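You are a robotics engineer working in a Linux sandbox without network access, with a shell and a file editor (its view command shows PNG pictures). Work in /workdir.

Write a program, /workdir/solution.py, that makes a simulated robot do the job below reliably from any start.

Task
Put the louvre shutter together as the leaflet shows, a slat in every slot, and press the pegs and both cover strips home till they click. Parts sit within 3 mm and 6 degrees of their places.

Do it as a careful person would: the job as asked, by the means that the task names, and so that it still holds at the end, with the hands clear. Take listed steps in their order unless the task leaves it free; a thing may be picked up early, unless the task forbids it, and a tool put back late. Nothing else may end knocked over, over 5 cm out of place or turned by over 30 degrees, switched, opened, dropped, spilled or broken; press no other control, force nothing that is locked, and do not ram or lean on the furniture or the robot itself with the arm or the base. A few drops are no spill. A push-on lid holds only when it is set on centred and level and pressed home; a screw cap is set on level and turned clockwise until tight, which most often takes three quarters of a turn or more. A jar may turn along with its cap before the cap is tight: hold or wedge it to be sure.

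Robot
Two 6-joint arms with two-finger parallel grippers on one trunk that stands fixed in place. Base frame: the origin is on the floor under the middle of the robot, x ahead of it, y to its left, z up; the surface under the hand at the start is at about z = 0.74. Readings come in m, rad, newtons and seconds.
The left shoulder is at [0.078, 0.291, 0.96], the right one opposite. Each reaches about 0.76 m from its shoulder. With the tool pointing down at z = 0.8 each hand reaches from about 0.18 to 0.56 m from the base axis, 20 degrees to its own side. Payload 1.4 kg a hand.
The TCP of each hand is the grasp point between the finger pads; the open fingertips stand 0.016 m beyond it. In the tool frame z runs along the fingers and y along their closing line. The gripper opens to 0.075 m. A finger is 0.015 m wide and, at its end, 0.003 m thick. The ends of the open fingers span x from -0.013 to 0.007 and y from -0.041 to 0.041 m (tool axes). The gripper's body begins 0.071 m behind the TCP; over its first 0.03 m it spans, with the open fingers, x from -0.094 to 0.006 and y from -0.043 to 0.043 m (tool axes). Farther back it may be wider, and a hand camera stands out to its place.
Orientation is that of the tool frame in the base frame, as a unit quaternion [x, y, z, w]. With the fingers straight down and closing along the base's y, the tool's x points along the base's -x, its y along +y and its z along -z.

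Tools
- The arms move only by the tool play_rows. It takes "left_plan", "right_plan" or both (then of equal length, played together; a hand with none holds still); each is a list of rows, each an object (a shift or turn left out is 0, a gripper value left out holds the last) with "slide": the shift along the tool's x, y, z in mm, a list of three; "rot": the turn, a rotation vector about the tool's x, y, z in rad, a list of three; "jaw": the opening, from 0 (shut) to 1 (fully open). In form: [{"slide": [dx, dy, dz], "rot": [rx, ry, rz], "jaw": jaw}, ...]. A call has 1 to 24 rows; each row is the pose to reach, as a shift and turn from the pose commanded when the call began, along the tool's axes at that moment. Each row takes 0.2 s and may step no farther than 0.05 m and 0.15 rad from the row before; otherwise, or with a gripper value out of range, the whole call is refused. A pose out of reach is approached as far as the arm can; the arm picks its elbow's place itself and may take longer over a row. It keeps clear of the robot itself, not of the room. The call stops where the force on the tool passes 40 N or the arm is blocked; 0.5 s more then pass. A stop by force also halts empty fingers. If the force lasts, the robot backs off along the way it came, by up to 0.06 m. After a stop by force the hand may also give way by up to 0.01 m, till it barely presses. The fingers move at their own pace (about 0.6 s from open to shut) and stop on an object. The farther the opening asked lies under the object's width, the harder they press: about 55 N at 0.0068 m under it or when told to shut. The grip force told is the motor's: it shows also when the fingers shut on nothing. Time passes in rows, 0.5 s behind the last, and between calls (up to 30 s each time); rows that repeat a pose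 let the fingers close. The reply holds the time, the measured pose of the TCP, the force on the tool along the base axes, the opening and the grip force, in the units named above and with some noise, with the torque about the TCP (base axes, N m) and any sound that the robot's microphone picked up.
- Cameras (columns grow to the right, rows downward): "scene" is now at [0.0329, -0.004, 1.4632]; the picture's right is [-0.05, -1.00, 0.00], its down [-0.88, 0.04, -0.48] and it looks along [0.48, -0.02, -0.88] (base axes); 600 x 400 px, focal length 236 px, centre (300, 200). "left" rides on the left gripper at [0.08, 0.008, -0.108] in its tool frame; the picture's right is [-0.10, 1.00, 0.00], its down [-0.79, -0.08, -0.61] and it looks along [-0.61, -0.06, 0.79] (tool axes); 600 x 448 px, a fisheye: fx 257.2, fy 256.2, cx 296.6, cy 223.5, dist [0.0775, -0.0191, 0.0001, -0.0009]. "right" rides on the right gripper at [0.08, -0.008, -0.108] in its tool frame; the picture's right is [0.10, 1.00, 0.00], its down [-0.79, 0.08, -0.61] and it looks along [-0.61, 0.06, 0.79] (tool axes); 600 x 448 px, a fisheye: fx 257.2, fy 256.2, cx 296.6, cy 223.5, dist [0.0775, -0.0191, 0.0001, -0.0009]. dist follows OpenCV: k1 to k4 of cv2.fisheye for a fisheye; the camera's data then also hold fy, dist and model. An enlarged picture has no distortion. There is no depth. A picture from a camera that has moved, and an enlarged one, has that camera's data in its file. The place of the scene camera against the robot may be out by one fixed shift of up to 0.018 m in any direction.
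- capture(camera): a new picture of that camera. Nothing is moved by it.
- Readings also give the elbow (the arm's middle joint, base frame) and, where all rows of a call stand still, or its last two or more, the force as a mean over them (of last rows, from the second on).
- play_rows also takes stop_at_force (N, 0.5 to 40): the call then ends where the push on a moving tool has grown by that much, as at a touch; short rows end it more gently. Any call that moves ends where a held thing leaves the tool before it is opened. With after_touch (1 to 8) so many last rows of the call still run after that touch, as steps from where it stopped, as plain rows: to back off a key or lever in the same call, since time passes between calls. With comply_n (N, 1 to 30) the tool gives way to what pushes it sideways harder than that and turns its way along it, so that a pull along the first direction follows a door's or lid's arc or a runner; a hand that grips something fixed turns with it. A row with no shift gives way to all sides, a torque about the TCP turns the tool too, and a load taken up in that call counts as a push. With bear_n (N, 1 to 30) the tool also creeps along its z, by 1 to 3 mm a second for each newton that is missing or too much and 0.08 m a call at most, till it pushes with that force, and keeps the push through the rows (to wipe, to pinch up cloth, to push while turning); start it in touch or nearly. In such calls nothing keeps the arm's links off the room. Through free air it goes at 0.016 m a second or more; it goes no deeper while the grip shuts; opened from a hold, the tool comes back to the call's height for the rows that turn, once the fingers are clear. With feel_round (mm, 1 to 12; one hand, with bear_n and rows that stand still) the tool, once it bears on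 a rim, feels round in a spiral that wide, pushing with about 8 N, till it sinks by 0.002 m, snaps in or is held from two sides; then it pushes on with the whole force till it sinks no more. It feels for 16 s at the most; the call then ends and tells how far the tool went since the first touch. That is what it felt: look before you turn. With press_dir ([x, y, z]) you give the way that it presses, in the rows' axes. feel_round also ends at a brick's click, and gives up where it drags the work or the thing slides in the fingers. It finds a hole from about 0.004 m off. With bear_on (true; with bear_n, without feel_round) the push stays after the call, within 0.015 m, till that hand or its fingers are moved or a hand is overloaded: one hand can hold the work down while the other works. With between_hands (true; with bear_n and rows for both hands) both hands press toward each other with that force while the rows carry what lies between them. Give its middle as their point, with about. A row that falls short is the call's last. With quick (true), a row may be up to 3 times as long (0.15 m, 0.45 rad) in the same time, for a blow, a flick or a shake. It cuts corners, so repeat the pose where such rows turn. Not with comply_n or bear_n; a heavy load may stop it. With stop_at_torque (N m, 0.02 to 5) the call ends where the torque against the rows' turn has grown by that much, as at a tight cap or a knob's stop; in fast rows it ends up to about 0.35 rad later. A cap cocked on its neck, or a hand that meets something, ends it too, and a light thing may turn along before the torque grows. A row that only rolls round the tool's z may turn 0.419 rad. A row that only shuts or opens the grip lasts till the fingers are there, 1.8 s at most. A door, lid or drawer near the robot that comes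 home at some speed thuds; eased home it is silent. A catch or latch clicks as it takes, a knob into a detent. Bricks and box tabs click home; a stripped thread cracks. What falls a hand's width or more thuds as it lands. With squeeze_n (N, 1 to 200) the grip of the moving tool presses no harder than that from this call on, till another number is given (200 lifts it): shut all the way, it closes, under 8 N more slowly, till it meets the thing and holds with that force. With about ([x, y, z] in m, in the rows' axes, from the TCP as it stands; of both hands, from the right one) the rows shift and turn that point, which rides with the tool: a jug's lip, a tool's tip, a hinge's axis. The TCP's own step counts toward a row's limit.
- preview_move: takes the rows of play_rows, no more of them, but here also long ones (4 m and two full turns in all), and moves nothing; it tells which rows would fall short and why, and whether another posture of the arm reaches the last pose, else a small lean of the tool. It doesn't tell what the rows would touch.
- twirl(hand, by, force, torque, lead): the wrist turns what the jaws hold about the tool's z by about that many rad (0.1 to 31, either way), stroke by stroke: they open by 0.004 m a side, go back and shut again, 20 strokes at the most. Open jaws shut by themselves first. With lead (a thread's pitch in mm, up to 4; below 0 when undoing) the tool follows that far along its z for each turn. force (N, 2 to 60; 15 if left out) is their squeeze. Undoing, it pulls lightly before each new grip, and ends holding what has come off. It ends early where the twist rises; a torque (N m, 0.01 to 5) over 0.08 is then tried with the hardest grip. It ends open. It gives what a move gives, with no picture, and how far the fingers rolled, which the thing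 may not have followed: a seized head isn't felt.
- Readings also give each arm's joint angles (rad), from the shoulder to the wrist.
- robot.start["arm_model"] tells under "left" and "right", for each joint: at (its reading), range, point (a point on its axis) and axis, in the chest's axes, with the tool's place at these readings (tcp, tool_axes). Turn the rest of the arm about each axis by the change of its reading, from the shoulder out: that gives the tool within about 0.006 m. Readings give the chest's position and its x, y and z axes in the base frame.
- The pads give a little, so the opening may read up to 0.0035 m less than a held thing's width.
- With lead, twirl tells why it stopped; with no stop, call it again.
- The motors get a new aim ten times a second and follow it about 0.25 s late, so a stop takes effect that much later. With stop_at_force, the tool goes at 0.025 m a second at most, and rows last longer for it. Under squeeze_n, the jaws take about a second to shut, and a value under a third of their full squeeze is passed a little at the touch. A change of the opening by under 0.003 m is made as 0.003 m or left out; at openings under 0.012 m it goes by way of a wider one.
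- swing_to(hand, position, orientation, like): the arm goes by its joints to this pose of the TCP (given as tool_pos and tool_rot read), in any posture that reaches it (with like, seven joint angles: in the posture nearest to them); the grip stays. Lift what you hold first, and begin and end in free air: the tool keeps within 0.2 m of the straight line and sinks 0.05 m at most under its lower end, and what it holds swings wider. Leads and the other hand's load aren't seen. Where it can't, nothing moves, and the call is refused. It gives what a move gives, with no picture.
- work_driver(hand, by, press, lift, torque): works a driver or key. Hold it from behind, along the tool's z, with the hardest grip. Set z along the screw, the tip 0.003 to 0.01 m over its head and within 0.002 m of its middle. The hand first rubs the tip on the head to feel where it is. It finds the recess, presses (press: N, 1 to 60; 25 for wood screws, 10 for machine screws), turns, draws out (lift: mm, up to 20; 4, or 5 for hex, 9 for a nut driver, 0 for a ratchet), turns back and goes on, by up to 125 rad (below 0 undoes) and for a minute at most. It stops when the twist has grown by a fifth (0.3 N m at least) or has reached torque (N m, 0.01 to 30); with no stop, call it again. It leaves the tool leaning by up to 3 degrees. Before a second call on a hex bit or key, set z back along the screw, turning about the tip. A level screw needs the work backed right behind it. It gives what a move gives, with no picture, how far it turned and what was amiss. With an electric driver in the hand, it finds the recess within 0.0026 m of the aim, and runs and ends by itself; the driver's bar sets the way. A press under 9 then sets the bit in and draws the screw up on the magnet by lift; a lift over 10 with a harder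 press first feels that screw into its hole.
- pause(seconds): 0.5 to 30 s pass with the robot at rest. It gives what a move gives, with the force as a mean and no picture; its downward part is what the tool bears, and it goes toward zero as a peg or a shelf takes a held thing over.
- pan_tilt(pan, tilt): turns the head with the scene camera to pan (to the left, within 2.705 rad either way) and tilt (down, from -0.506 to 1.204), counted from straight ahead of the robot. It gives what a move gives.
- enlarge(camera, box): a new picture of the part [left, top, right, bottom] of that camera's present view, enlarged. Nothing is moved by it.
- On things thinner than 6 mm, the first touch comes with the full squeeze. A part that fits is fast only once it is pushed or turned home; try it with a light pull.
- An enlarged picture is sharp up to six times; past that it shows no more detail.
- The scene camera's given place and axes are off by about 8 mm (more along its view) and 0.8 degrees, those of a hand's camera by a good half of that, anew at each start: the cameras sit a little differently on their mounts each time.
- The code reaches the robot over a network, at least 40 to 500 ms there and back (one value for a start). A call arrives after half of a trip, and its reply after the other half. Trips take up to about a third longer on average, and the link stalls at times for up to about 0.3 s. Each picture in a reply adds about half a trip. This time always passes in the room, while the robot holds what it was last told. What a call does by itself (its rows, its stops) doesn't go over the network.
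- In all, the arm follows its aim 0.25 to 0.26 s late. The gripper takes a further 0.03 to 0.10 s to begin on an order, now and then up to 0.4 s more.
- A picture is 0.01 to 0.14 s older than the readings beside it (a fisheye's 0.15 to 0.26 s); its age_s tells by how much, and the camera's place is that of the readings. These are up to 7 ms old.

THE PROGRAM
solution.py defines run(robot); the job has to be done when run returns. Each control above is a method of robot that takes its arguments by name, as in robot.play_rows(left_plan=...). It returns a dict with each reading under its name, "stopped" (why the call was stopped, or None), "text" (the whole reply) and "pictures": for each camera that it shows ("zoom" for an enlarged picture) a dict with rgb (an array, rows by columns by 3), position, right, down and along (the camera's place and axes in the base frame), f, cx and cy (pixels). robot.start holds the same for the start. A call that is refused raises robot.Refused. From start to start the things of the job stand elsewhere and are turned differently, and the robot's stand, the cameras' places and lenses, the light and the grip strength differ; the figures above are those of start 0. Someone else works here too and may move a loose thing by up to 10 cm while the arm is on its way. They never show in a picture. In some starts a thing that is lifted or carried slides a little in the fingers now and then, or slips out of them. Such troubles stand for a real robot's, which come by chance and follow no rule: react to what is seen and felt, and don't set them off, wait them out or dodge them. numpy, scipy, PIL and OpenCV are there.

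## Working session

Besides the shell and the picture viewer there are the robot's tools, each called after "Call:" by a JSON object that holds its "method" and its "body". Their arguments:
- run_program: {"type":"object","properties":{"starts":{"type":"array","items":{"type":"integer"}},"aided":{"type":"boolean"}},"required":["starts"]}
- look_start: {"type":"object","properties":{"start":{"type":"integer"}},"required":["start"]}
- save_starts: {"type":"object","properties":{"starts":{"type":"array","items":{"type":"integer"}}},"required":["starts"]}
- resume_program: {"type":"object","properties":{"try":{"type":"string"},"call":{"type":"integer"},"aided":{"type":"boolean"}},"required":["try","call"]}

Start 0 reads:
time: 0.0
left_tool_pos: [0.2998, 0.1462, 0.9675]
left_tool_rot: [0.001, 1.0, -0.004, 0.0]
left_force: [0.0, 0.5, 1.0]
left_ft_torque: [0.01, -0.01, -0.01]
left_grip_width: 0.075
left_grip_force: 0.1
left_joint angles: [0.494, 0.19, 0.0, 1.667, 1.281, 1.562, 0.492]
left_elbow: [0.1219, 0.267, 1.219]
right_tool_pos: [0.3161, -0.1037, 0.9668]
right_tool_rot: [-0.002, 1.0, 0.003, -0.001]
right_force: [0.2, -0.2, 1.0]
right_ft_torque: [-0.01, 0.01, -0.01]
right_grip_width: 0.075
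right_grip_force: 0.2
right_joint angles: [0.576, 0.332, 0.0, 1.489, 1.319, 1.566, 0.574]
right_elbow: [0.149, -0.2422, 1.2101]
chest position: [0.0, -0.0002, 0.9599]
chest axes: [[1.0, 0.0, 0.0], [0.0, 1.0, 0.0], [0.0, 0.0, 1.0]]
head pan, tilt: [-0.051, 1.068]
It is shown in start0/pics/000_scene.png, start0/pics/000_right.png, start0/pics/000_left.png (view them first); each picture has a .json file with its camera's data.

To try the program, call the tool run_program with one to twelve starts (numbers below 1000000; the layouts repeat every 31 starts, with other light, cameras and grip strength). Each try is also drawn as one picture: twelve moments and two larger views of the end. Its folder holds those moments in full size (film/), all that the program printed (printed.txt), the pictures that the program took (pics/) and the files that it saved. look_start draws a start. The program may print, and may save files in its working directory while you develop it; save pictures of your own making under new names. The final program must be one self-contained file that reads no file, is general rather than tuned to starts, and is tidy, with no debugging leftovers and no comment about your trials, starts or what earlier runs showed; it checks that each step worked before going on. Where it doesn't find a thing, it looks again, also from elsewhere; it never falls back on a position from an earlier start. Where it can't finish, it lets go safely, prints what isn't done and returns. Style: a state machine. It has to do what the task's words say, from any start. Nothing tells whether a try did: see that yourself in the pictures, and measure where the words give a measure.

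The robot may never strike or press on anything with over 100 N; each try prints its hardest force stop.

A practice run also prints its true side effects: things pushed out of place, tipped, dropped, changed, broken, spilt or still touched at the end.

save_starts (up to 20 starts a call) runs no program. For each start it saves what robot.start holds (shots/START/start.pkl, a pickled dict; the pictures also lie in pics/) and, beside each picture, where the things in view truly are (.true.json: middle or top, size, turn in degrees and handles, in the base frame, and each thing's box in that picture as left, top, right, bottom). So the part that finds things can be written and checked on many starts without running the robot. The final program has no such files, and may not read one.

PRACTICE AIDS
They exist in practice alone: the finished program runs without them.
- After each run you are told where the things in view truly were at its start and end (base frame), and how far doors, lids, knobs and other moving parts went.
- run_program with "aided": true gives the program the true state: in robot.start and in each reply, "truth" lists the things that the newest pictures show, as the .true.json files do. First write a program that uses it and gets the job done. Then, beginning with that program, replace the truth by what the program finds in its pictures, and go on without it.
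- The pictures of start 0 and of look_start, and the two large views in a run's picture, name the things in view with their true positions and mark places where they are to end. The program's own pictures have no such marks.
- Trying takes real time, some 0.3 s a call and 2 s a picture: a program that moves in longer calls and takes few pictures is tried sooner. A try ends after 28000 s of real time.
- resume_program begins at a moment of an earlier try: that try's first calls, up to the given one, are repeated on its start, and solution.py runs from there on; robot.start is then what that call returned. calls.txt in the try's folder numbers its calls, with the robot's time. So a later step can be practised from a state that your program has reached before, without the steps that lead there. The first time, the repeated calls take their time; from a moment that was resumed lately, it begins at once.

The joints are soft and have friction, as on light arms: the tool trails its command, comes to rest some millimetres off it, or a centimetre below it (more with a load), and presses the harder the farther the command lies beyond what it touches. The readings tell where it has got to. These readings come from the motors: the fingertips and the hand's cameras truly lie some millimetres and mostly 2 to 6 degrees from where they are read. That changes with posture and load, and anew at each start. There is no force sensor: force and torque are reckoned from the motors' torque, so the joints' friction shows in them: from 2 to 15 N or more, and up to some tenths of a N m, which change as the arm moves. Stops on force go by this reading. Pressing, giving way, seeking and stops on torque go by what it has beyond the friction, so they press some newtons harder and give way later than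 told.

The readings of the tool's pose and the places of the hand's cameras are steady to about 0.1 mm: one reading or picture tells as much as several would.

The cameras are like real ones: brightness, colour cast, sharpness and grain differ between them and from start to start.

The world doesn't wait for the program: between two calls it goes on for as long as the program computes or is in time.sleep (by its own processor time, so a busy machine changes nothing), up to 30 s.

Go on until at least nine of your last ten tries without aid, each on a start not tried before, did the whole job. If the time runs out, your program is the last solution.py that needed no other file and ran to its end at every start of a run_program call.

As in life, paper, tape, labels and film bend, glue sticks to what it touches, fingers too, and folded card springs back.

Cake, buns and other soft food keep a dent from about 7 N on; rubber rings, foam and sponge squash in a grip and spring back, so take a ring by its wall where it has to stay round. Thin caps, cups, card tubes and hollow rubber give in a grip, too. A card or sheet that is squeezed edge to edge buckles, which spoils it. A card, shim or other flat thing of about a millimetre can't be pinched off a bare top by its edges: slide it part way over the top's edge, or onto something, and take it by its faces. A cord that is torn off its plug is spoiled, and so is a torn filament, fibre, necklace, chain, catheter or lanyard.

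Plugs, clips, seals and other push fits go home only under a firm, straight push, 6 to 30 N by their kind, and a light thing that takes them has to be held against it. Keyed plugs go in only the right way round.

```bash
cd /workdir; ls -laR . | head -50; cat start0/pics/*.json; nproc; free -g; python3 -c "import cv2, numpy, scipy; print(cv2.__version__, numpy.__version__, scipy.__version__)"
```

```text
.:
total 16
drwxr-xr-x  4 agent agent 4096 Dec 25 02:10 .
drwxr-xr-x 22 root  root  4096 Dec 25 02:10 ..
drwxr-xr-x  2 agent agent 4096 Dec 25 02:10 pics
drwxr-xr-x  3 agent agent 4096 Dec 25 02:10 start0

./pics:
total 8
drwxr-xr-x 2 agent agent 4096 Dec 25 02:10 .
drwxr-xr-x 4 agent agent 4096 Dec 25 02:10 ..

./start0:
total 12
drwxr-xr-x 3 agent agent 4096 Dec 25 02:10 .
drwxr-xr-x 4 agent agent 4096 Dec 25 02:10 ..
drwxr-xr-x 2 agent agent 4096 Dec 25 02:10 pics

./start0/pics:
total 1152
drwxr-xr-x 2 agent agent   4096 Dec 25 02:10 .
drwxr-xr-x 3 agent agent   4096 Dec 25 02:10 ..
-rw-r--r-- 1 agent agent    276 Jan  1  1970 000_left.json
-rw-r--r-- 1 agent agent 417473 Jan  1  1970 000_left.png
-rw-r--r-- 1 agent agent    273 Jan  1  1970 000_right.json
-rw-r--r-- 1 agent agent 407274 Jan  1  1970 000_right.png
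-rw-r--r-- 1 agent agent    197 Jan  1  1970 000_scene.json
-rw-r--r-- 1 agent agent 330633 Jan  1  1970 000_scene.png
{"position": [0.2202, 0.1552, 1.0751], "right": [0.0991, 0.995, -0.0091], "down": [0.7862, -0.0727, 0.6138], "along": [0.6101, -0.0679, -0.7894], "f": 257.2, "cx": 296.6, "cy": 223.5, "fy": 256.2, "dist": [0.0775, -0.0191, 0.0001, -0.0009], "model": "fisheye", "age_s": 0.251}{"position": [0.2367, -0.1137, 1.075], "right": [-0.1004, 0.995, 0.0052], "down": [0.7872, 0.0763, 0.612], "along": [0.6085, 0.0655, -0.7909], "f": 257.2, "cx": 296.6, "cy": 223.5, "fy": 256.2, "dist": [0.0775, -0.0191, 0.0001, -0.0009], "model": "fisheye", "age_s": 0.188}{"position": [0.0329, -0.004, 1.4632], "right": [-0.05, -0.9987, 0.0], "down": [-0.8752, 0.0438, -0.4818], "along": [0.4812, -0.0241, -0.8763], "f": 235.5, "cx": 300.0, "cy": 200.0, "age_s": 0.133}2
               total        used        free      shared  buff/cache   available
Mem:               3           0           3           0           0           3
Swap:              0           0           0
4.12.0 2.3.5 1.16.1
```

View /workdir/start0/pics/000_scene.png

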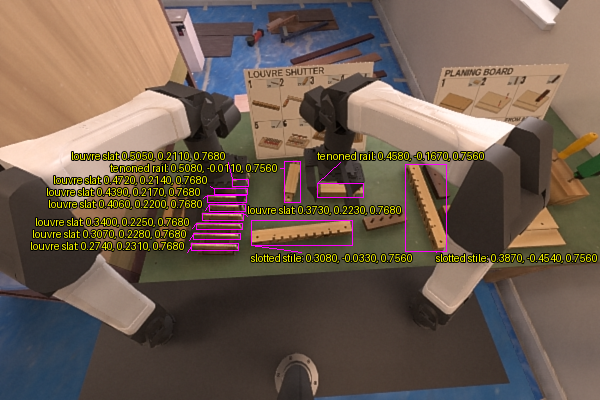

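View /workdir/start0/pics/000_right.png

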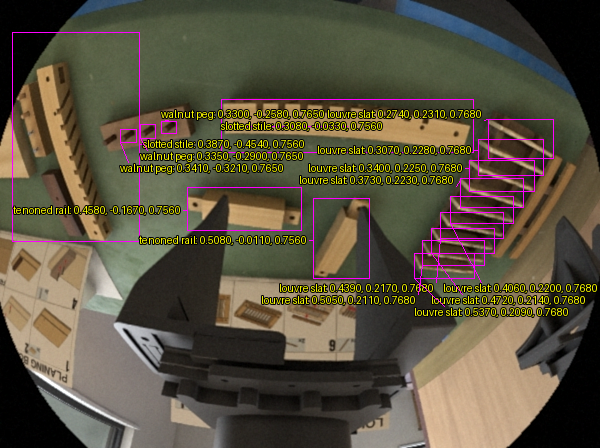

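View /workdir/start0/pics/000_left.png

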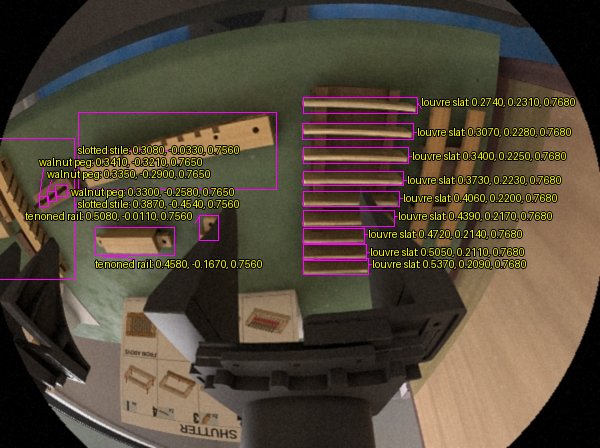

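Call:
{"method": "save_starts", "body": {"starts": [0,1,2,3,4,5,6,7,8,9,10,11,12,13,14,15,16,17,18,19]}}

```text
shots/0: start.pkl, pics/000_scene.true.json, pics/000_right.true.json, pics/000_left.true.json
shots/1: start.pkl, pics/000_scene.true.json, pics/000_right.true.json, pics/000_left.true.json
shots/2: start.pkl, pics/000_scene.true.json, pics/000_right.true.json, pics/000_left.true.json
shots/3: start.pkl, pics/000_scene.true.json, pics/000_right.true.json, pics/000_left.true.json
shots/4: start.pkl, pics/000_scene.true.json, pics/000_right.true.json, pics/000_left.true.json
shots/5: start.pkl, pics/000_scene.true.json, pics/000_right.true.json, pics/000_left.true.json
shots/6: start.pkl, pics/000_scene.true.json, pics/000_right.true.json, pics/000_left.true.json
shots/7: start.pkl, pics/000_scene.true.json, pics/000_right.true.json, pics/000_left.true.json
shots/8: start.pkl, pics/000_scene.true.json, pics/000_right.true.json, pics/000_left.true.json
shots/9: start.pkl, pics/000_scene.true.json, pics/000_right.true.json, pics/000_left.true.json
shots/10: start.pkl, pics/000_scene.true.json, pics/000_right.true.json, pics/000_left.true.json
shots/11: start.pkl, pics/000_scene.true.json, pics/000_right.true.json, pics/000_left.true.json
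shots/12: start.pkl, pics/000_scene.true.json, pics/000_right.true.json, pics/000_left.true.json
shots/13: start.pkl, pics/000_scene.true.json, pics/000_right.true.json, pics/000_left.true.json
shots/14: start.pkl, pics/000_scene.true.json, pics/000_right.true.json, pics/000_left.true.json
shots/15: start.pkl, pics/000_scene.true.json, pics/000_right.true.json, pics/000_left.true.json
shots/16: start.pkl, pics/000_scene.true.json, pics/000_right.true.json, pics/000_left.true.json
shots/17: start.pkl, pics/000_scene.true.json, pics/000_right.true.json, pics/000_left.true.json
shots/18: start.pkl, pics/000_scene.true.json, pics/000_right.true.json, pics/000_left.true.json
shots/19: start.pkl, pics/000_scene.true.json, pics/000_right.true.json, pics/000_left.true.json
```

Call:
{"method": "look_start", "body": {"start": 1}}

```text
time: 0.0
left_tool_pos: [0.345, 0.1925, 0.9669]
left_tool_rot: [0.0, 1.0, -0.001, 0.002]
left_force: [-0.7, -0.6, -0.8]
left_ft_torque: [0.02, 0.01, -0.02]
left_grip_width: 0.075
left_grip_force: 0.0
left_joint angles: [0.316, 0.281, 0.0, 1.555, 1.302, 1.571, 0.316]
left_elbow: [0.1491, 0.271, 1.214]
right_tool_pos: [0.3105, -0.121, 0.9972]
right_tool_rot: [-0.002, 1.0, 0.003, 0.0]
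right_force: [-0.8, -0.4, -0.4]
right_ft_torque: [-0.01, 0.01, 0.03]
right_grip_width: 0.075
right_grip_force: 0.0
right_joint angles: [0.545, 0.281, 0.0, 1.436, 1.422, 1.566, 0.541]
right_elbow: [0.14, -0.2521, 1.2139]
chest position: [0.0002, 0.0001, 0.96]
chest axes: [[1.0, 0.0, 0.0], [0.0, 1.0, 0.0], [0.0, 0.0, 1.0]]
head pan, tilt: [-0.003, 0.998]
pictures: runs/002_start1/pics/000_scene.png, runs/002_start1/pics/000_right.png, runs/002_start1/pics/000_left.png
```

```bash
cd /workdir; ls -R shots/0 runs; for c in scene left right; do echo; echo $c; python3 -c "
import json
d=json.load(open('shots/0/pics/000_$c.true.json'))
for x in (d if isinstance(d,list) else d.items()): print(x)
"; done; python3 -c "
import pickle
d=pickle.load(open('shots/0/start.pkl','rb'))
for k,v in d.items():
    if k!='pictures': print(k,':',v)
for k,v in d['pictures'].items(): print(k,{a:(b if a!='rgb' else b.shape) for a,b in v.items()})
"
```

```text
runs:
002_start1

runs/002_start1:
pics

runs/002_start1/pics:
000_left.json
000_left.png
000_right.json
000_right.png
000_scene.json
000_scene.png

shots/0:
pics
start.pkl

shots/0/pics:
000_left.json
000_left.png
000_left.true.json
000_right.json
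000_right.png
000_right.true.json
000_scene.json
000_scene.png
000_scene.true.json

scene
('time_s', 0.0)
('things', [{'name': 'slotted stile', 'centre': [0.308, -0.033, 0.756], 'size': [0.31, 0.036, 0.032], 'yaw': -86.0, 'tilt': 0, 'foot_top_z': [0.74, 0.772], 'box': [251, 220, 352, 245]}, {'name': 'slotted stile', 'centre': [0.387, -0.454, 0.756], 'size': [0.31, 0.036, 0.032], 'yaw': 1.0, 'tilt': 0, 'foot_top_z': [0.74, 0.772], 'box': [405, 164, 446, 251]}, {'name': 'tenoned rail', 'centre': [0.458, -0.167, 0.756], 'size': [0.036, 0.172, 0.032], 'yaw': -4.0, 'tilt': 0, 'foot_top_z': [0.74, 0.772], 'box': [317, 183, 363, 197]}, {'name': 'tenoned rail', 'centre': [0.508, -0.011, 0.756], 'size': [0.036, 0.172, 0.032], 'yaw': 78.0, 'tilt': 0, 'foot_top_z': [0.74, 0.772], 'box': [284, 161, 300, 202]}, {'name': 'louvre slat', 'centre': [0.274, 0.231, 0.768], 'size': [0.006, 0.134, 0.032], 'yaw': -5.0, 'tilt': 0, 'foot_top_z': [0.752, 0.784], 'box': [191, 243, 238, 250]}, {'name': 'louvre slat', 'centre': [0.307, 0.228, 0.768], 'size': [0.006, 0.134, 0.032], 'yaw': -5.0, 'tilt': 0, 'foot_top_z': [0.752, 0.784], 'box': [193, 233, 240, 239]}, {'name': 'louvre slat', 'centre': [0.34, 0.225, 0.768], 'size': [0.006, 0.134, 0.032], 'yaw': -5.0, 'tilt': 0, 'foot_top_z': [0.752, 0.784], 'box': [196, 223, 242, 229]}, {'name': 'louvre slat', 'centre': [0.373, 0.223, 0.768], 'size': [0.006, 0.134, 0.032], 'yaw': -5.0, 'tilt': 0, 'foot_top_z': [0.752, 0.784], 'box': [202, 213, 243, 220]}, {'name': 'louvre slat', 'centre': [0.406, 0.22, 0.768], 'size': [0.006, 0.134, 0.032], 'yaw': -5.0, 'tilt': 0, 'foot_top_z': [0.752, 0.784], 'box': [209, 204, 245, 211]}, {'name': 'louvre slat', 'centre': [0.439, 0.217, 0.768], 'size': [0.006, 0.134, 0.032], 'yaw': -5.0, 'tilt': 0, 'foot_top_z': [0.752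, 0.784], 'box': [207, 195, 246, 202]}, {'name': 'louvre slat', 'centre': [0.472, 0.214, 0.768], 'size': [0.006, 0.134, 0.032], 'yaw': -5.0, 'tilt': 0, 'foot_top_z': [0.752, 0.784], 'box': [214, 188, 247, 194]}, {'name': 'louvre slat', 'centre': [0.505, 0.211, 0.768], 'size': [0.006, 0.134, 0.032], 'yaw': -5.0, 'tilt': 0, 'foot_top_z': [0.752, 0.784], 'box': [232, 179, 248, 186]}, {'name': 'louvre slat', 'centre': [0.537, 0.209, 0.768], 'size': [0.006, 0.134, 0.032], 'yaw': -5.0, 'tilt': 0, 'foot_top_z': [0.752, 0.784]}, {'name': 'walnut peg', 'centre': [0.33, -0.258, 0.765], 'size': [0.008, 0.008, 0.041], 'yaw': 100.0, 'tilt': 0, 'foot_top_z': [0.745, 0.786]}, {'name': 'walnut peg', 'centre': [0.335, -0.29, 0.765], 'size': [0.008, 0.008, 0.041], 'yaw': 100.0, 'tilt': 0, 'foot_top_z': [0.745, 0.786]}, {'name': 'walnut peg', 'centre': [0.341, -0.321, 0.765], 'size': [0.008, 0.008, 0.041], 'yaw': 100.0, 'tilt': 0, 'foot_top_z': [0.745, 0.786]}])

left
('time_s', 0.0)
('things', [{'name': 'slotted stile', 'centre': [0.308, -0.033, 0.756], 'size': [0.31, 0.036, 0.032], 'yaw': -86.0, 'tilt': 0, 'foot_top_z': [0.74, 0.772], 'box': [78, 112, 276, 189]}, {'name': 'slotted stile', 'centre': [0.387, -0.454, 0.756], 'size': [0.31, 0.036, 0.032], 'yaw': 1.0, 'tilt': 0, 'foot_top_z': [0.74, 0.772], 'box': [-12, 138, 74, 279]}, {'name': 'tenoned rail', 'centre': [0.458, -0.167, 0.756], 'size': [0.036, 0.172, 0.032], 'yaw': -4.0, 'tilt': 0, 'foot_top_z': [0.74, 0.772], 'box': [95, 227, 174, 255]}, {'name': 'tenoned rail', 'centre': [0.508, -0.011, 0.756], 'size': [0.036, 0.172, 0.032], 'yaw': 78.0, 'tilt': 0, 'foot_top_z': [0.74, 0.772], 'box': [199, 215, 218, 240]}, {'name': 'louvre slat', 'centre': [0.274, 0.231, 0.768], 'size': [0.006, 0.134, 0.032], 'yaw': -5.0, 'tilt': 0, 'foot_top_z':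 [0.752, 0.784], 'box': [303, 97, 417, 113]}, {'name': 'louvre slat', 'centre': [0.307, 0.228, 0.768], 'size': [0.006, 0.134, 0.032], 'yaw': -5.0, 'tilt': 0, 'foot_top_z': [0.752, 0.784], 'box': [302, 123, 413, 139]}, {'name': 'louvre slat', 'centre': [0.34, 0.225, 0.768], 'size': [0.006, 0.134, 0.032], 'yaw': -5.0, 'tilt': 0, 'foot_top_z': [0.752, 0.784], 'box': [303, 147, 408, 163]}, {'name': 'louvre slat', 'centre': [0.373, 0.223, 0.768], 'size': [0.006, 0.134, 0.032], 'yaw': -5.0, 'tilt': 0, 'foot_top_z': [0.752, 0.784], 'box': [303, 171, 403, 185]}, {'name': 'louvre slat', 'centre': [0.406, 0.22, 0.768], 'size': [0.006, 0.134, 0.032], 'yaw': -5.0, 'tilt': 0, 'foot_top_z': [0.752, 0.784], 'box': [303, 191, 399, 206]}, {'name': 'louvre slat', 'centre': [0.439, 0.217, 0.768], 'size': [0.006, 0.134, 0.032], 'yaw': -5.0, 'tilt': 0, 'foot_top_z': [0.752, 0.784], 'box': [303, 210, 394, 226]}, {'name': 'louvre slat', 'centre': [0.472, 0.214, 0.768], 'size': [0.006, 0.134, 0.032], 'yaw': -5.0, 'tilt': 0, 'foot_top_z': [0.752, 0.784], 'box': [303, 228, 364, 243]}, {'name': 'louvre slat', 'centre': [0.505, 0.211, 0.768], 'size': [0.006, 0.134, 0.032], 'yaw': -5.0, 'tilt': 0, 'foot_top_z': [0.752, 0.784], 'box': [303, 244, 366, 260]}, {'name': 'louvre slat', 'centre': [0.537, 0.209, 0.768], 'size': [0.006, 0.134, 0.032], 'yaw': -5.0, 'tilt': 0, 'foot_top_z': [0.752, 0.784], 'box': [303, 258, 368, 274]}, {'name': 'walnut peg', 'centre': [0.33, -0.258, 0.765], 'size': [0.008, 0.008, 0.041], 'yaw': 100.0, 'tilt': 0, 'foot_top_z': [0.745, 0.786], 'box': [55, 185, 67, 196]}, {'name': 'walnut peg', 'centre': [0.335, -0.29, 0.765], 'size': [0.008, 0.008, 0.041], 'yaw': 100.0, 'tilt': 0, 'foot_top_z': [0.745, 0.786], 'box': [47, 191, 56, 201]}, {'name': 'walnut peg', 'centre': [0.341,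 -0.321, 0.765], 'size': [0.008, 0.008, 0.041], 'yaw': 100.0, 'tilt': 0, 'foot_top_z': [0.745, 0.786], 'box': [39, 196, 48, 206]}])

right
('time_s', 0.0)
('things', [{'name': 'slotted stile', 'centre': [0.308, -0.033, 0.756], 'size': [0.31, 0.036, 0.032], 'yaw': -86.0, 'tilt': 0, 'foot_top_z': [0.74, 0.772], 'box': [221, 99, 473, 152]}, {'name': 'slotted stile', 'centre': [0.387, -0.454, 0.756], 'size': [0.31, 0.036, 0.032], 'yaw': 1.0, 'tilt': 0, 'foot_top_z': [0.74, 0.772], 'box': [12, 32, 139, 241]}, {'name': 'tenoned rail', 'centre': [0.458, -0.167, 0.756], 'size': [0.036, 0.172, 0.032], 'yaw': -4.0, 'tilt': 0, 'foot_top_z': [0.74, 0.772], 'box': [187, 187, 301, 230]}, {'name': 'tenoned rail', 'centre': [0.508, -0.011, 0.756], 'size': [0.036, 0.172, 0.032], 'yaw': 78.0, 'tilt': 0, 'foot_top_z': [0.74, 0.772], 'box': [313, 198, 369, 278]}, {'name': 'louvre slat', 'centre': [0.274, 0.231, 0.768], 'size': [0.006, 0.134, 0.032], 'yaw': -5.0, 'tilt': 0, 'foot_top_z': [0.752, 0.784], 'box': [488, 119, 553, 158]}, {'name': 'louvre slat', 'centre': [0.307, 0.228, 0.768], 'size': [0.006, 0.134, 0.032], 'yaw': -5.0, 'tilt': 0, 'foot_top_z': [0.752, 0.784], 'box': [478, 139, 543, 175]}, {'name': 'louvre slat', 'centre': [0.34, 0.225, 0.768], 'size': [0.006, 0.134, 0.032], 'yaw': -5.0, 'tilt': 0, 'foot_top_z': [0.752, 0.784], 'box': [469, 160, 534, 191]}, {'name': 'louvre slat', 'centre': [0.373, 0.223, 0.768], 'size': [0.006, 0.134, 0.032], 'yaw': -5.0, 'tilt': 0, 'foot_top_z': [0.752, 0.784], 'box': [460, 178, 523, 207]}, {'name': 'louvre slat', 'centre': [0.406, 0.22, 0.768], 'size': [0.006, 0.134, 0.032], 'yaw': -5.0, 'tilt': 0, 'foot_top_z': [0.752, 0.784], 'box': [450, 196, 513, 223]}, {'name': 'louvre slat', 'centre': [0.439, 0.217, 0.768], 'size': [0.006, 0.134, 0.032],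 'yaw': -5.0, 'tilt': 0, 'foot_top_z': [0.752, 0.784], 'box': [440, 212, 503, 238]}, {'name': 'louvre slat', 'centre': [0.472, 0.214, 0.768], 'size': [0.006, 0.134, 0.032], 'yaw': -5.0, 'tilt': 0, 'foot_top_z': [0.752, 0.784], 'box': [431, 228, 494, 253]}, {'name': 'louvre slat', 'centre': [0.505, 0.211, 0.768], 'size': [0.006, 0.134, 0.032], 'yaw': -5.0, 'tilt': 0, 'foot_top_z': [0.752, 0.784], 'box': [422, 240, 484, 265]}, {'name': 'louvre slat', 'centre': [0.537, 0.209, 0.768], 'size': [0.006, 0.134, 0.032], 'yaw': -5.0, 'tilt': 0, 'foot_top_z': [0.752, 0.784], 'box': [414, 253, 474, 278]}, {'name': 'walnut peg', 'centre': [0.33, -0.258, 0.765], 'size': [0.008, 0.008, 0.041], 'yaw': 100.0, 'tilt': 0, 'foot_top_z': [0.745, 0.786], 'box': [161, 121, 176, 133]}, {'name': 'walnut peg', 'centre': [0.335, -0.29, 0.765], 'size': [0.008, 0.008, 0.041], 'yaw': 100.0, 'tilt': 0, 'foot_top_z': [0.745, 0.786], 'box': [140, 124, 155, 138]}, {'name': 'walnut peg', 'centre': [0.341, -0.321, 0.765], 'size': [0.008, 0.008, 0.041], 'yaw': 100.0, 'tilt': 0, 'foot_top_z': [0.745, 0.786], 'box': [120, 129, 136, 142]}])
stopped : None
text : time: 0.0
left_tool_pos: [0.2998, 0.1462, 0.9675]
left_tool_rot: [0.001, 1.0, -0.004, 0.0]
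left_force: [0.0, 0.5, 1.0]
left_ft_torque: [0.01, -0.01, -0.01]
left_grip_width: 0.075
left_grip_force: 0.1
left_joint angles: [0.494, 0.19, 0.0, 1.667, 1.281, 1.562, 0.492]
left_elbow: [0.1219, 0.267, 1.219]
right_tool_pos: [0.3161, -0.1037, 0.9668]
right_tool_rot: [-0.002, 1.0, 0.003, -0.001]
right_force: [0.2, -0.2, 1.0]
right_ft_torque: [-0.01, 0.01, -0.01]
right_grip_width: 0.075
right_grip_force: 0.2
right_joint angles: [0.576, 0.332, 0.0, 1.489, 1.319, 1.566, 0.574]
right_elbow: [0.149, -0.2422, 1.2101]
chest position: [0.0, -0.0002, 0.9599]
chest axes: [[1.0, 0.0, 0.0], [0.0, 1.0, 0.0], [0.0, 0.0, 1.0]]
head pan, tilt: [-0.051, 1.068]
time : 0.0
left_tool_pos : [0.2998, 0.1462, 0.9675]
left_tool_rot : [0.001, 1.0, -0.004, 0.0]
left_force : [0.0, 0.5, 1.0]
left_ft_torque : [0.01, -0.01, -0.01]
left_grip_width : 0.075
left_grip_force : 0.1
left_joint angles : [0.494, 0.19, 0.0, 1.667, 1.281, 1.562, 0.492]
left_elbow : [0.1219, 0.267, 1.219]
right_tool_pos : [0.3161, -0.1037, 0.9668]
right_tool_rot : [-0.002, 1.0, 0.003, -0.001]
right_force : [0.2, -0.2, 1.0]
right_ft_torque : [-0.01, 0.01, -0.01]
right_grip_width : 0.075
right_grip_force : 0.2
right_joint angles : [0.576, 0.332, 0.0, 1.489, 1.319, 1.566, 0.574]
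right_elbow : [0.149, -0.2422, 1.2101]
chest position : [0.0, -0.0002, 0.9599]
chest axes : [[1.0, 0.0, 0.0], [0.0, 1.0, 0.0], [0.0, 0.0, 1.0]]
head pan, tilt : [-0.051, 1.068]
arm_model : {'left': {'at': [0.4934, 0.19042, 0.0, 1.66644, 1.28055, 1.56294, 0.49166], 'range': [[-2.58309, 3.01942], [-1.53589, 2.05949], [0.0, 0.0], [0.03491, 3.05433], [-1.53589, 1.53589], [0.03491, 3.10669], [-2.05949, 2.05949]], 'point': [[0.06, 0.3, -0.0409], [0.0776, 0.2905, 0.0], [0.0776, 0.2905, 0.0], [0.1216, 0.2668, 0.2592], [0.3435, 0.1475, 0.2477], [0.3786, 0.1287, 0.1738], [0.3438, 0.1471, 0.1384]], 'axis': [[0.0, 0.0, -1.0], [0.4736, 0.8807, 0.0], [0.0, 0.0, 0.0], [0.4736, 0.8807, 0.0], [0.4736, 0.8807, 0.0], [0.8807, -0.4736, 0.0042], [0.0, 0.0089, 1.0]], 'slides': [False, False, False, False, False, False, False], 'tcp': [0.2998, 0.146, 0.0074], 'tool_axes': [[-1.0, 0.0018, 0.0], [0.0018, 1.0, -0.0089], [0.0, -0.0089, -1.0]]}, 'right': {'at': [0.57596, 0.33179, 0.0, 1.48929, 1.31895, 1.56504, 0.57334], 'range': [[-2.58309, 3.01942], [-1.53589, 2.05949], [0.0, 0.0], [0.03491, 3.05433], [-1.53589, 1.53589], [0.03491, 3.10669], [-2.05949, 2.05949]], 'point': [[0.06, -0.3, -0.0409], [0.0768, -0.2891, 0.0], [0.0768, -0.2891, 0.0], [0.1489, -0.2422, 0.2496], [0.3604, -0.1049, 0.247], [0.3936, -0.0833, 0.1731], [0.3605, -0.1046, 0.1377]], 'axis': [[0.0, 0.0, 1.0], [-0.5447, 0.8386, 0.0], [0.0, 0.0, 0.0], [-0.5447, 0.8386, 0.0], [-0.5447, 0.8386, 0.0], [-0.8386, -0.5447, -0.0015], [-0.0019, 0.0057, -1.0]], 'slides': [False, False, False, False, False, False, False], 'tcp': [0.3162, -0.104, 0.0068], 'tool_axes': [[-1.0, -0.0026, 0.0019], [-0.0026, 1.0, 0.0057], [-0.0019, 0.0057, -1.0]]}}
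scene {'position': array([ 0.0329, -0.004 ,  1.4632]), 'right': array([-0.05  , -0.9987,  0.    ]), 'down': array([-0.8752,  0.0438, -0.4818]), 'along': array([ 0.4812, -0.0241, -0.8763]), 'f': 235.5, 'cx': 300.0, 'cy': 200.0, 'age_s': 0.133, 'rgb': (400, 600, 3)}
right {'position': array([ 0.2367, -0.1137,  1.075 ]), 'right': array([-0.1004,  0.995 ,  0.0052]), 'down': array([0.7872, 0.0763, 0.612 ]), 'along': array([ 0.6085,  0.0655, -0.7909]), 'f': 257.2, 'cx': 296.6, 'cy': 223.5, 'fy': 256.2, 'dist': array([ 0.0775, -0.0191,  0.0001, -0.0009]), 'model': 'fisheye', 'age_s': 0.188, 'rgb': (448, 600, 3)}
left {'position': array([0.2202, 0.1552, 1.0751]), 'right': array([ 0.0991,  0.995 , -0.0091]), 'down': array([ 0.7862, -0.0727,  0.6138]), 'along': array([ 0.6101, -0.0679, -0.7894]), 'f': 257.2, 'cx': 296.6, 'cy': 223.5, 'fy': 256.2, 'dist': array([ 0.0775, -0.0191,  0.0001, -0.0009]), 'model': 'fisheye', 'age_s': 0.251, 'rgb': (448, 600, 3)}
```

View /workdir/runs/002_start1/pics/000_scene.png

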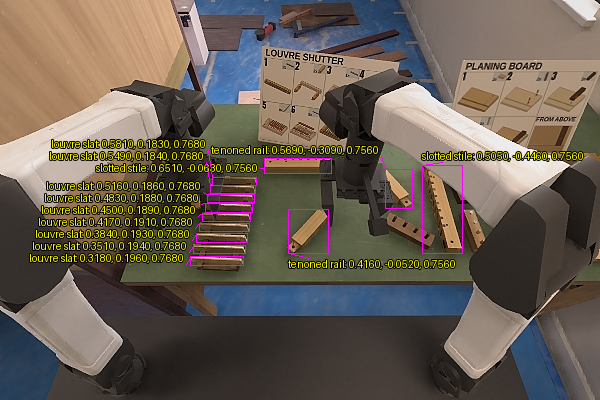

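```bash
cd /workdir; cat > solution.py <<'EOF'
import numpy as np, pickle
from PIL import Image
def run(robot):
    n=[0]
    def save(r,name):
        for k,p in r['pictures'].items():
            Image.fromarray(p['rgb']).save(f'my_{name}_{k}.png')
        print(name, r['text'])
    print([m for m in dir(robot) if not m.startswith('_')])
    s=np.sqrt(.5)
    r=robot.swing_to(hand='left',position=[0.25,0.50,1.0],orientation=[0,1,0,0]); save(r,'a')
    r=robot.swing_to(hand='right',position=[0.25,-0.50,1.0],orientation=[0,1,0,0]); save(r,'b')
    r=robot.capture(camera='scene'); save(r,'c')
    r=robot.enlarge(camera='scene',box=[235,50,385,160]); save(r,'d')
    for i,b in enumerate([[240,60,315,110],[305,60,380,110],[240,105,315,155],[305,105,380,155]]):
        r=robot.enlarge(camera='scene',box=b); save(r,f'e{i}')
    r=robot.enlarge(camera='scene',box=[150,140,480,290]); save(r,'f')
    for i,b in enumerate([[150,160,270,260],[245,190,365,270],[270,145,370,215],[350,150,470,260]]):
        r=robot.enlarge(camera='scene',box=b); save(r,f'g{i}')
EOF
```

```text
(no output)
```

Call:
{"method": "run_program", "body": {"starts": [0], "aided": true}}

```text
start 0: the program ran to its end; ended at 6 s after 13 calls; force stops 0; side effects: none; picture: runs/003_start0/film.png
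truly, at the start (base frame, m): slotted stile middle [0.308, -0.033, 0.756], turned -86.0 degrees; slotted stile middle [0.387, -0.454, 0.756], turned 1.0 degrees; tenoned rail middle [0.458, -0.167, 0.756], turned -4.0 degrees; tenoned rail middle [0.508, -0.011, 0.756], turned 78.0 degrees; louvre slat middle [0.274, 0.231, 0.768], turned -5.0 degrees; louvre slat middle [0.307, 0.228, 0.768], turned -5.0 degrees; louvre slat middle [0.34, 0.225, 0.768], turned -5.0 degrees; louvre slat middle [0.373, 0.223, 0.768], turned -5.0 degrees; louvre slat middle [0.406, 0.22, 0.768], turned -5.0 degrees; louvre slat middle [0.439, 0.217, 0.768], turned -5.0 degrees; louvre slat middle [0.472, 0.214, 0.768], turned -5.0 degrees; louvre slat middle [0.505, 0.211, 0.768], turned -5.0 degrees; louvre slat middle [0.537, 0.209, 0.768], turned -5.0 degrees; walnut peg middle [0.33, -0.258, 0.765], turned 100.0 degrees; walnut peg middle [0.335, -0.29, 0.765], turned 100.0 degrees; walnut peg middle [0.341, -0.321, 0.765], turned 100.0 degrees
truly, at the end (base frame, m): slotted stile middle [0.308, -0.033, 0.756], turned -86.0 degrees; slotted stile middle [0.387, -0.454, 0.756], turned 1.0 degrees; tenoned rail middle [0.458, -0.167, 0.756], turned -4.0 degrees; tenoned rail middle [0.508, -0.011, 0.756], turned 78.0 degrees; louvre slat middle [0.274, 0.231, 0.768], turned -5.0 degrees; louvre slat middle [0.307, 0.228, 0.768], turned -5.0 degrees; louvre slat middle [0.34, 0.225, 0.768], turned -5.0 degrees; louvre slat middle [0.373, 0.223, 0.768], turned -5.0 degrees; louvre slat middle [0.406, 0.22, 0.768], turned -5.0 degrees; louvre slat middle [0.439, 0.217, 0.768], turned -5.0 degrees; louvre slat middle [0.472, 0.214, 0.768], turned -5.0 degrees; louvre slat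 middle [0.505, 0.211, 0.768], turned -5.0 degrees; louvre slat middle [0.537, 0.209, 0.768], turned -5.0 degrees; walnut peg middle [0.33, -0.258, 0.765], turned 100.0 degrees; walnut peg middle [0.335, -0.29, 0.765], turned 100.0 degrees; walnut peg middle [0.341, -0.321, 0.765], turned 100.0 degrees
['Refused', 'start']
a time: 1.6
left_tool_pos: [0.2879, 0.4598, 0.9931]
left_tool_rot: [0.101, 0.995, -0.001, -0.005]
left_force: [8.4, -9.8, 0.1]
left_ft_torque: [0.04, -0.01, 0.03]
left_grip_width: 0.075
left_grip_force: 0.0
left_joint angles: [-0.506, 0.155, 0.0, 1.607, 1.389, 1.574, -0.709]
left_elbow: [0.1131, 0.3291, 1.2208]
right_tool_pos: [0.3159, -0.1034, 0.9668]
right_tool_rot: [-0.002, 1.0, 0.003, -0.001]
right_force: [0.4, -0.4, 0.3]
right_ft_torque: [-0.01, 0.02, 0.02]
right_grip_width: 0.075
right_grip_force: 0.1
right_joint angles: [0.578, 0.332, 0.0, 1.489, 1.319, 1.566, 0.574]
right_elbow: [0.149, -0.2422, 1.2101]
the left forearm leant on something, up to 37 N
chest position: [0.0008, -0.001, 0.96]
chest axes: [[1.0, 0.0, -0.0008], [0.0, 1.0, 0.0013], [0.0008, -0.0013, 1.0]]
head pan, tilt: [-0.051, 1.068]
hardest press of base, trunk or arm so far: 37 N
b time: 2.4
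left_tool_pos: [0.2909, 0.4535, 0.992]
left_tool_rot: [0.111, 0.994, 0.0, -0.007]
left_force: [0.2, -2.4, -0.7]
left_ft_torque: [0.03, 0.0, -0.01]
left_grip_width: 0.075
left_grip_force: 0.1
left_joint angles: [-0.48, 0.152, 0.0, 1.616, 1.384, 1.578, -0.702]
left_elbow: [0.1129, 0.3279, 1.2211]
right_tool_pos: [0.316, -0.1035, 0.9668]
right_tool_rot: [-0.002, 1.0, 0.003, -0.001]
right_force: [-0.4, 1.2, -1.0]
right_ft_torque: [0.02, -0.02, -0.02]
right_grip_width: 0.075
right_grip_force: 0.0
right_joint angles: [0.576, 0.332, 0.0, 1.489, 1.319, 1.566, 0.572]
right_elbow: [0.149, -0.2422, 1.2101]
the left forearm leant on something, up to 36 N
chest position: [-0.0001, -0.0001, 0.96]
chest axes: [[1.0, 0.0002, 0.0], [-0.0002, 1.0, 0.0002], [0.0, -0.0002, 1.0]]
head pan, tilt: [-0.051, 1.068]
hardest press of base, trunk or arm so far: 37 N
stops so far: 1
stopped (left hand): the arm was blocked (forearm on something outside); the commanded pose is now the measured one
c taken
d 3.64 times; it has an f, cx and cy of its own
e0 8.00 times; it has an f, cx and cy of its own
e1 8.00 times; it has an f, cx and cy of its own
e2 8.00 times; it has an f, cx and cy of its own
e3 8.00 times; it has an f, cx and cy of its own
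f 1.82 times; it has an f, cx and cy of its own
g0 4.00 times; it has an f, cx and cy of its own
g1 5.00 times; it has an f, cx and cy of its own
g2 5.71 times; it has an f, cx and cy of its own
g3 3.64 times; it has an f, cx and cy of its own
```

```bash
cd /workdir; ls -R runs/003_start0; cat runs/003_start0/calls.txt
```

```text
runs/003_start0:
calls.txt
film
film.png
my_c_scene.png
my_d_zoom.png
my_e0_zoom.png
my_e1_zoom.png
my_e2_zoom.png
my_e3_zoom.png
my_f_zoom.png
my_g0_zoom.png
my_g1_zoom.png
my_g2_zoom.png
my_g3_zoom.png
pics
printed.txt
solution.py

runs/003_start0/film:
00_0s.png
01_0s.png
02_0s.png
03_2s.png
04_2s.png
05_2s.png
06_2s.png
07_2s.png
08_2s.png
09_6s.png
10_6s.png
11_6s.png

runs/003_start0/pics:
000_left.json
000_left.png
000_right.json
000_right.png
000_scene.json
000_scene.png
003_scene.json
003_scene.png
004_zoom.json
004_zoom.png
005_zoom.json
005_zoom.png
006_zoom.json
006_zoom.png
007_zoom.json
007_zoom.png
008_zoom.json
008_zoom.png
009_zoom.json
009_zoom.png
010_zoom.json
010_zoom.png
011_zoom.json
011_zoom.png
012_zoom.json
012_zoom.png
013_zoom.json
013_zoom.png
1 1.6 s swing_to
2 2.4 s swing_to
3 2.5 s capture
4 2.9 s enlarge
5 3.2 s enlarge
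6 3.6 s enlarge
7 3.9 s enlarge
8 4.3 s enlarge
9 4.7 s enlarge
10 5.1 s enlarge
11 5.5 s enlarge
12 5.9 s enlarge
13 6.4 s enlarge
```

View /workdir/runs/003_start0/film.png

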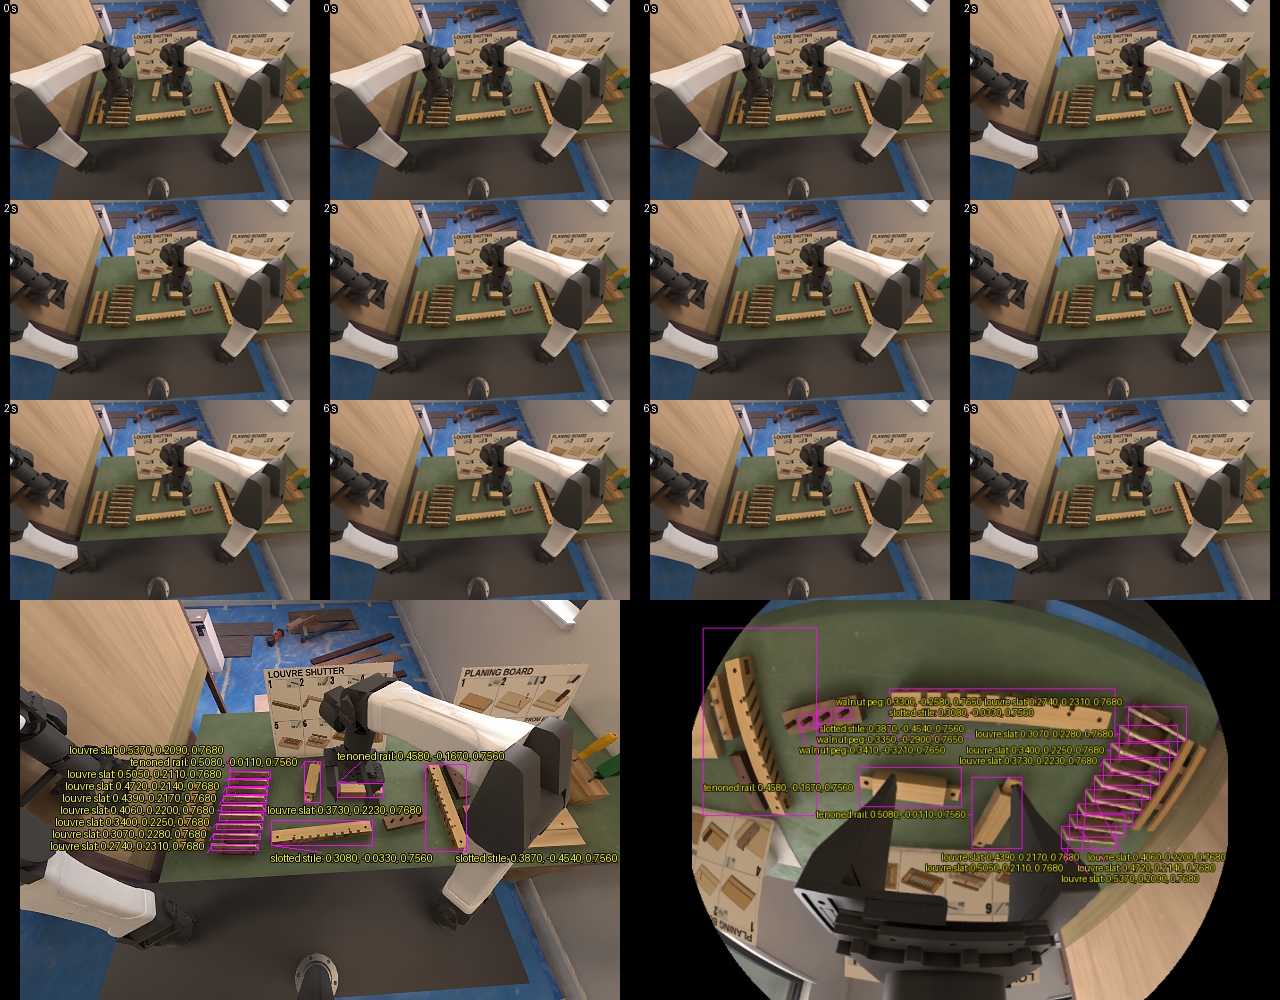

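```bash
cd /workdir; cat > solution.py <<'EOF'
import numpy as np, pickle
from PIL import Image
def run(robot):
    n=[0]
    def save(r,name):
        for k,p in r['pictures'].items():
            Image.fromarray(p['rgb']).save(f'my_{name}_{k}.png')
        print(name, r['text'])
    r=robot.swing_to(hand='left',position=[0.28,0.30,0.98],orientation=[0,1,0,0]); save(r,'a')
    r=robot.swing_to(hand='right',position=[0.28,-0.33,0.98],orientation=[0,1,0,0]); save(r,'b')
    r=robot.capture(camera='scene'); save(r,'c')
    r=robot.enlarge(camera='scene',box=[235,50,385,160]); save(r,'d')
    for i,b in enumerate([[240,60,315,110],[305,60,380,110],[240,105,315,155],[305,105,380,155]]):
        r=robot.enlarge(camera='scene',box=b); save(r,f'e{i}')
    r=robot.enlarge(camera='scene',box=[150,140,480,290]); save(r,'f')
    for i,b in enumerate([[150,160,270,260],[245,190,365,270],[270,145,370,215],[350,150,470,260]]):
        r=robot.enlarge(camera='scene',box=b); save(r,f'g{i}')
EOF
```

```text
(no output)
```

Call:
{"method": "run_program", "body": {"starts": [0]}}

```text
start 0: the program ran to its end; ended at 6 s after 13 calls; force stops 0; side effects: none; picture: runs/004_start0/film.png
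truly, at the start (base frame, m): slotted stile middle [0.308, -0.033, 0.756], turned -86.0 degrees; slotted stile middle [0.387, -0.454, 0.756], turned 1.0 degrees; tenoned rail middle [0.458, -0.167, 0.756], turned -4.0 degrees; tenoned rail middle [0.508, -0.011, 0.756], turned 78.0 degrees; louvre slat middle [0.274, 0.231, 0.768], turned -5.0 degrees; louvre slat middle [0.307, 0.228, 0.768], turned -5.0 degrees; louvre slat middle [0.34, 0.225, 0.768], turned -5.0 degrees; louvre slat middle [0.373, 0.223, 0.768], turned -5.0 degrees; louvre slat middle [0.406, 0.22, 0.768], turned -5.0 degrees; louvre slat middle [0.439, 0.217, 0.768], turned -5.0 degrees; louvre slat middle [0.472, 0.214, 0.768], turned -5.0 degrees; louvre slat middle [0.505, 0.211, 0.768], turned -5.0 degrees; louvre slat middle [0.537, 0.209, 0.768], turned -5.0 degrees; walnut peg middle [0.33, -0.258, 0.765], turned 100.0 degrees; walnut peg middle [0.335, -0.29, 0.765], turned 100.0 degrees; walnut peg middle [0.341, -0.321, 0.765], turned 100.0 degrees
truly, at the end (base frame, m): slotted stile middle [0.308, -0.033, 0.756], turned -86.0 degrees; slotted stile middle [0.387, -0.454, 0.756], turned 1.0 degrees; tenoned rail middle [0.458, -0.167, 0.756], turned -4.0 degrees; tenoned rail middle [0.508, -0.011, 0.756], turned 78.0 degrees; louvre slat middle [0.274, 0.231, 0.768], turned -5.0 degrees; louvre slat middle [0.307, 0.228, 0.768], turned -5.0 degrees; louvre slat middle [0.34, 0.225, 0.768], turned -5.0 degrees; louvre slat middle [0.373, 0.223, 0.768], turned -5.0 degrees; louvre slat middle [0.406, 0.22, 0.768], turned -5.0 degrees; louvre slat middle [0.439, 0.217, 0.768], turned -5.0 degrees; louvre slat middle [0.472, 0.214, 0.768], turned -5.0 degrees; louvre slat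 middle [0.505, 0.211, 0.768], turned -5.0 degrees; louvre slat middle [0.537, 0.209, 0.768], turned -5.0 degrees; walnut peg middle [0.33, -0.258, 0.765], turned 100.0 degrees; walnut peg middle [0.335, -0.29, 0.765], turned 100.0 degrees; walnut peg middle [0.341, -0.321, 0.765], turned 100.0 degrees
a time: 1.1
left_tool_pos: [0.2823, 0.2994, 0.979]
left_tool_rot: [-0.001, 1.0, 0.001, 0.002]
left_force: [1.3, 0.4, 0.7]
left_ft_torque: [0.0, -0.02, 0.04]
left_grip_width: 0.075
left_grip_force: 0.0
left_joint angles: [0.003, -0.026, 0.0, 1.854, 1.311, 1.573, 0.003]
left_elbow: [0.0731, 0.3001, 1.2238]
right_tool_pos: [0.316, -0.1035, 0.9668]
right_tool_rot: [-0.002, 1.0, 0.003, -0.001]
right_force: [0.3, -0.5, 0.3]
right_ft_torque: [-0.01, 0.01, 0.02]
right_grip_width: 0.075
right_grip_force: 0.1
right_joint angles: [0.576, 0.332, 0.0, 1.489, 1.319, 1.566, 0.574]
right_elbow: [0.149, -0.2422, 1.2101]
chest position: [0.0, -0.0002, 0.9599]
chest axes: [[1.0, 0.0001, 0.0], [-0.0001, 1.0, 0.0], [0.0, 0.0, 1.0]]
head pan, tilt: [-0.051, 1.068]
b time: 2.4
left_tool_pos: [0.2819, 0.3008, 0.9796]
left_tool_rot: [-0.002, 1.0, 0.001, 0.002]
left_force: [1.1, -0.7, 0.8]
left_ft_torque: [0.0, -0.01, 0.04]
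left_grip_width: 0.075
left_grip_force: 0.0
left_joint angles: [-0.002, -0.026, 0.0, 1.854, 1.312, 1.573, 0.002]
left_elbow: [0.0731, 0.3001, 1.2238]
right_tool_pos: [0.2824, -0.3311, 0.9794]
right_tool_rot: [0.0, 1.0, -0.005, 0.0]
right_force: [1.1, -0.2, 1.4]
right_ft_torque: [-0.03, 0.05, -0.06]
right_grip_width: 0.075
right_grip_force: 0.0
right_joint angles: [-0.11, -0.016, 0.0, 1.845, 1.312, 1.581, -0.11]
right_elbow: [0.0759, -0.3021, 1.224]
chest position: [0.0, -0.0002, 0.9599]
chest axes: [[1.0, -0.0001, 0.0], [0.0001, 1.0, 0.0], [0.0, 0.0, 1.0]]
head pan, tilt: [-0.051, 1.068]
c taken
d 3.64 times; it has an f, cx and cy of its own
e0 8.00 times; it has an f, cx and cy of its own
e1 8.00 times; it has an f, cx and cy of its own
e2 8.00 times; it has an f, cx and cy of its own
e3 8.00 times; it has an f, cx and cy of its own
f 1.82 times; it has an f, cx and cy of its own
g0 4.00 times; it has an f, cx and cy of its own
g1 5.00 times; it has an f, cx and cy of its own
g2 5.71 times; it has an f, cx and cy of its own
g3 3.64 times; it has an f, cx and cy of its own
```

```bash
cd /workdir; cat > mont.py <<'EOF'
import sys
from PIL import Image
# usage: mont.py out cols scale files...
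out=sys.argv[1]; cols=int(sys.argv[2]); sc=float(sys.argv[3]); ims=[Image.open(f).convert('RGB') for f in sys.argv[4:]]
ims=[i.resize((int(i.width*sc),int(i.height*sc)),Image.LANCZOS) if sc!=1 else i for i in ims]
w=max(i.width for i in ims);h=max(i.height for i in ims)
rows=(len(ims)+cols-1)//cols
M=Image.new('RGB',(w*cols,h*rows))
for k,i in enumerate(ims): M.paste(i,((k%cols)*w,(k//cols)*h))
M.save(out)
EOF
cd runs/004_start0; python3 ../../mont.py /tmp/a.png 2 1.3 my_e0_zoom.png my_e1_zoom.png my_e2_zoom.png my_e3_zoom.png;  python3 ../../mont.py /tmp/b.png 2 1.3 my_g0_zoom.png my_g1_zoom.png my_g2_zoom.png my_g3_zoom.png; python3 ../../mont.py /tmp/c.png 2 1.3 my_c_scene.png my_f_zoom.png
```

```text
(no output)
```

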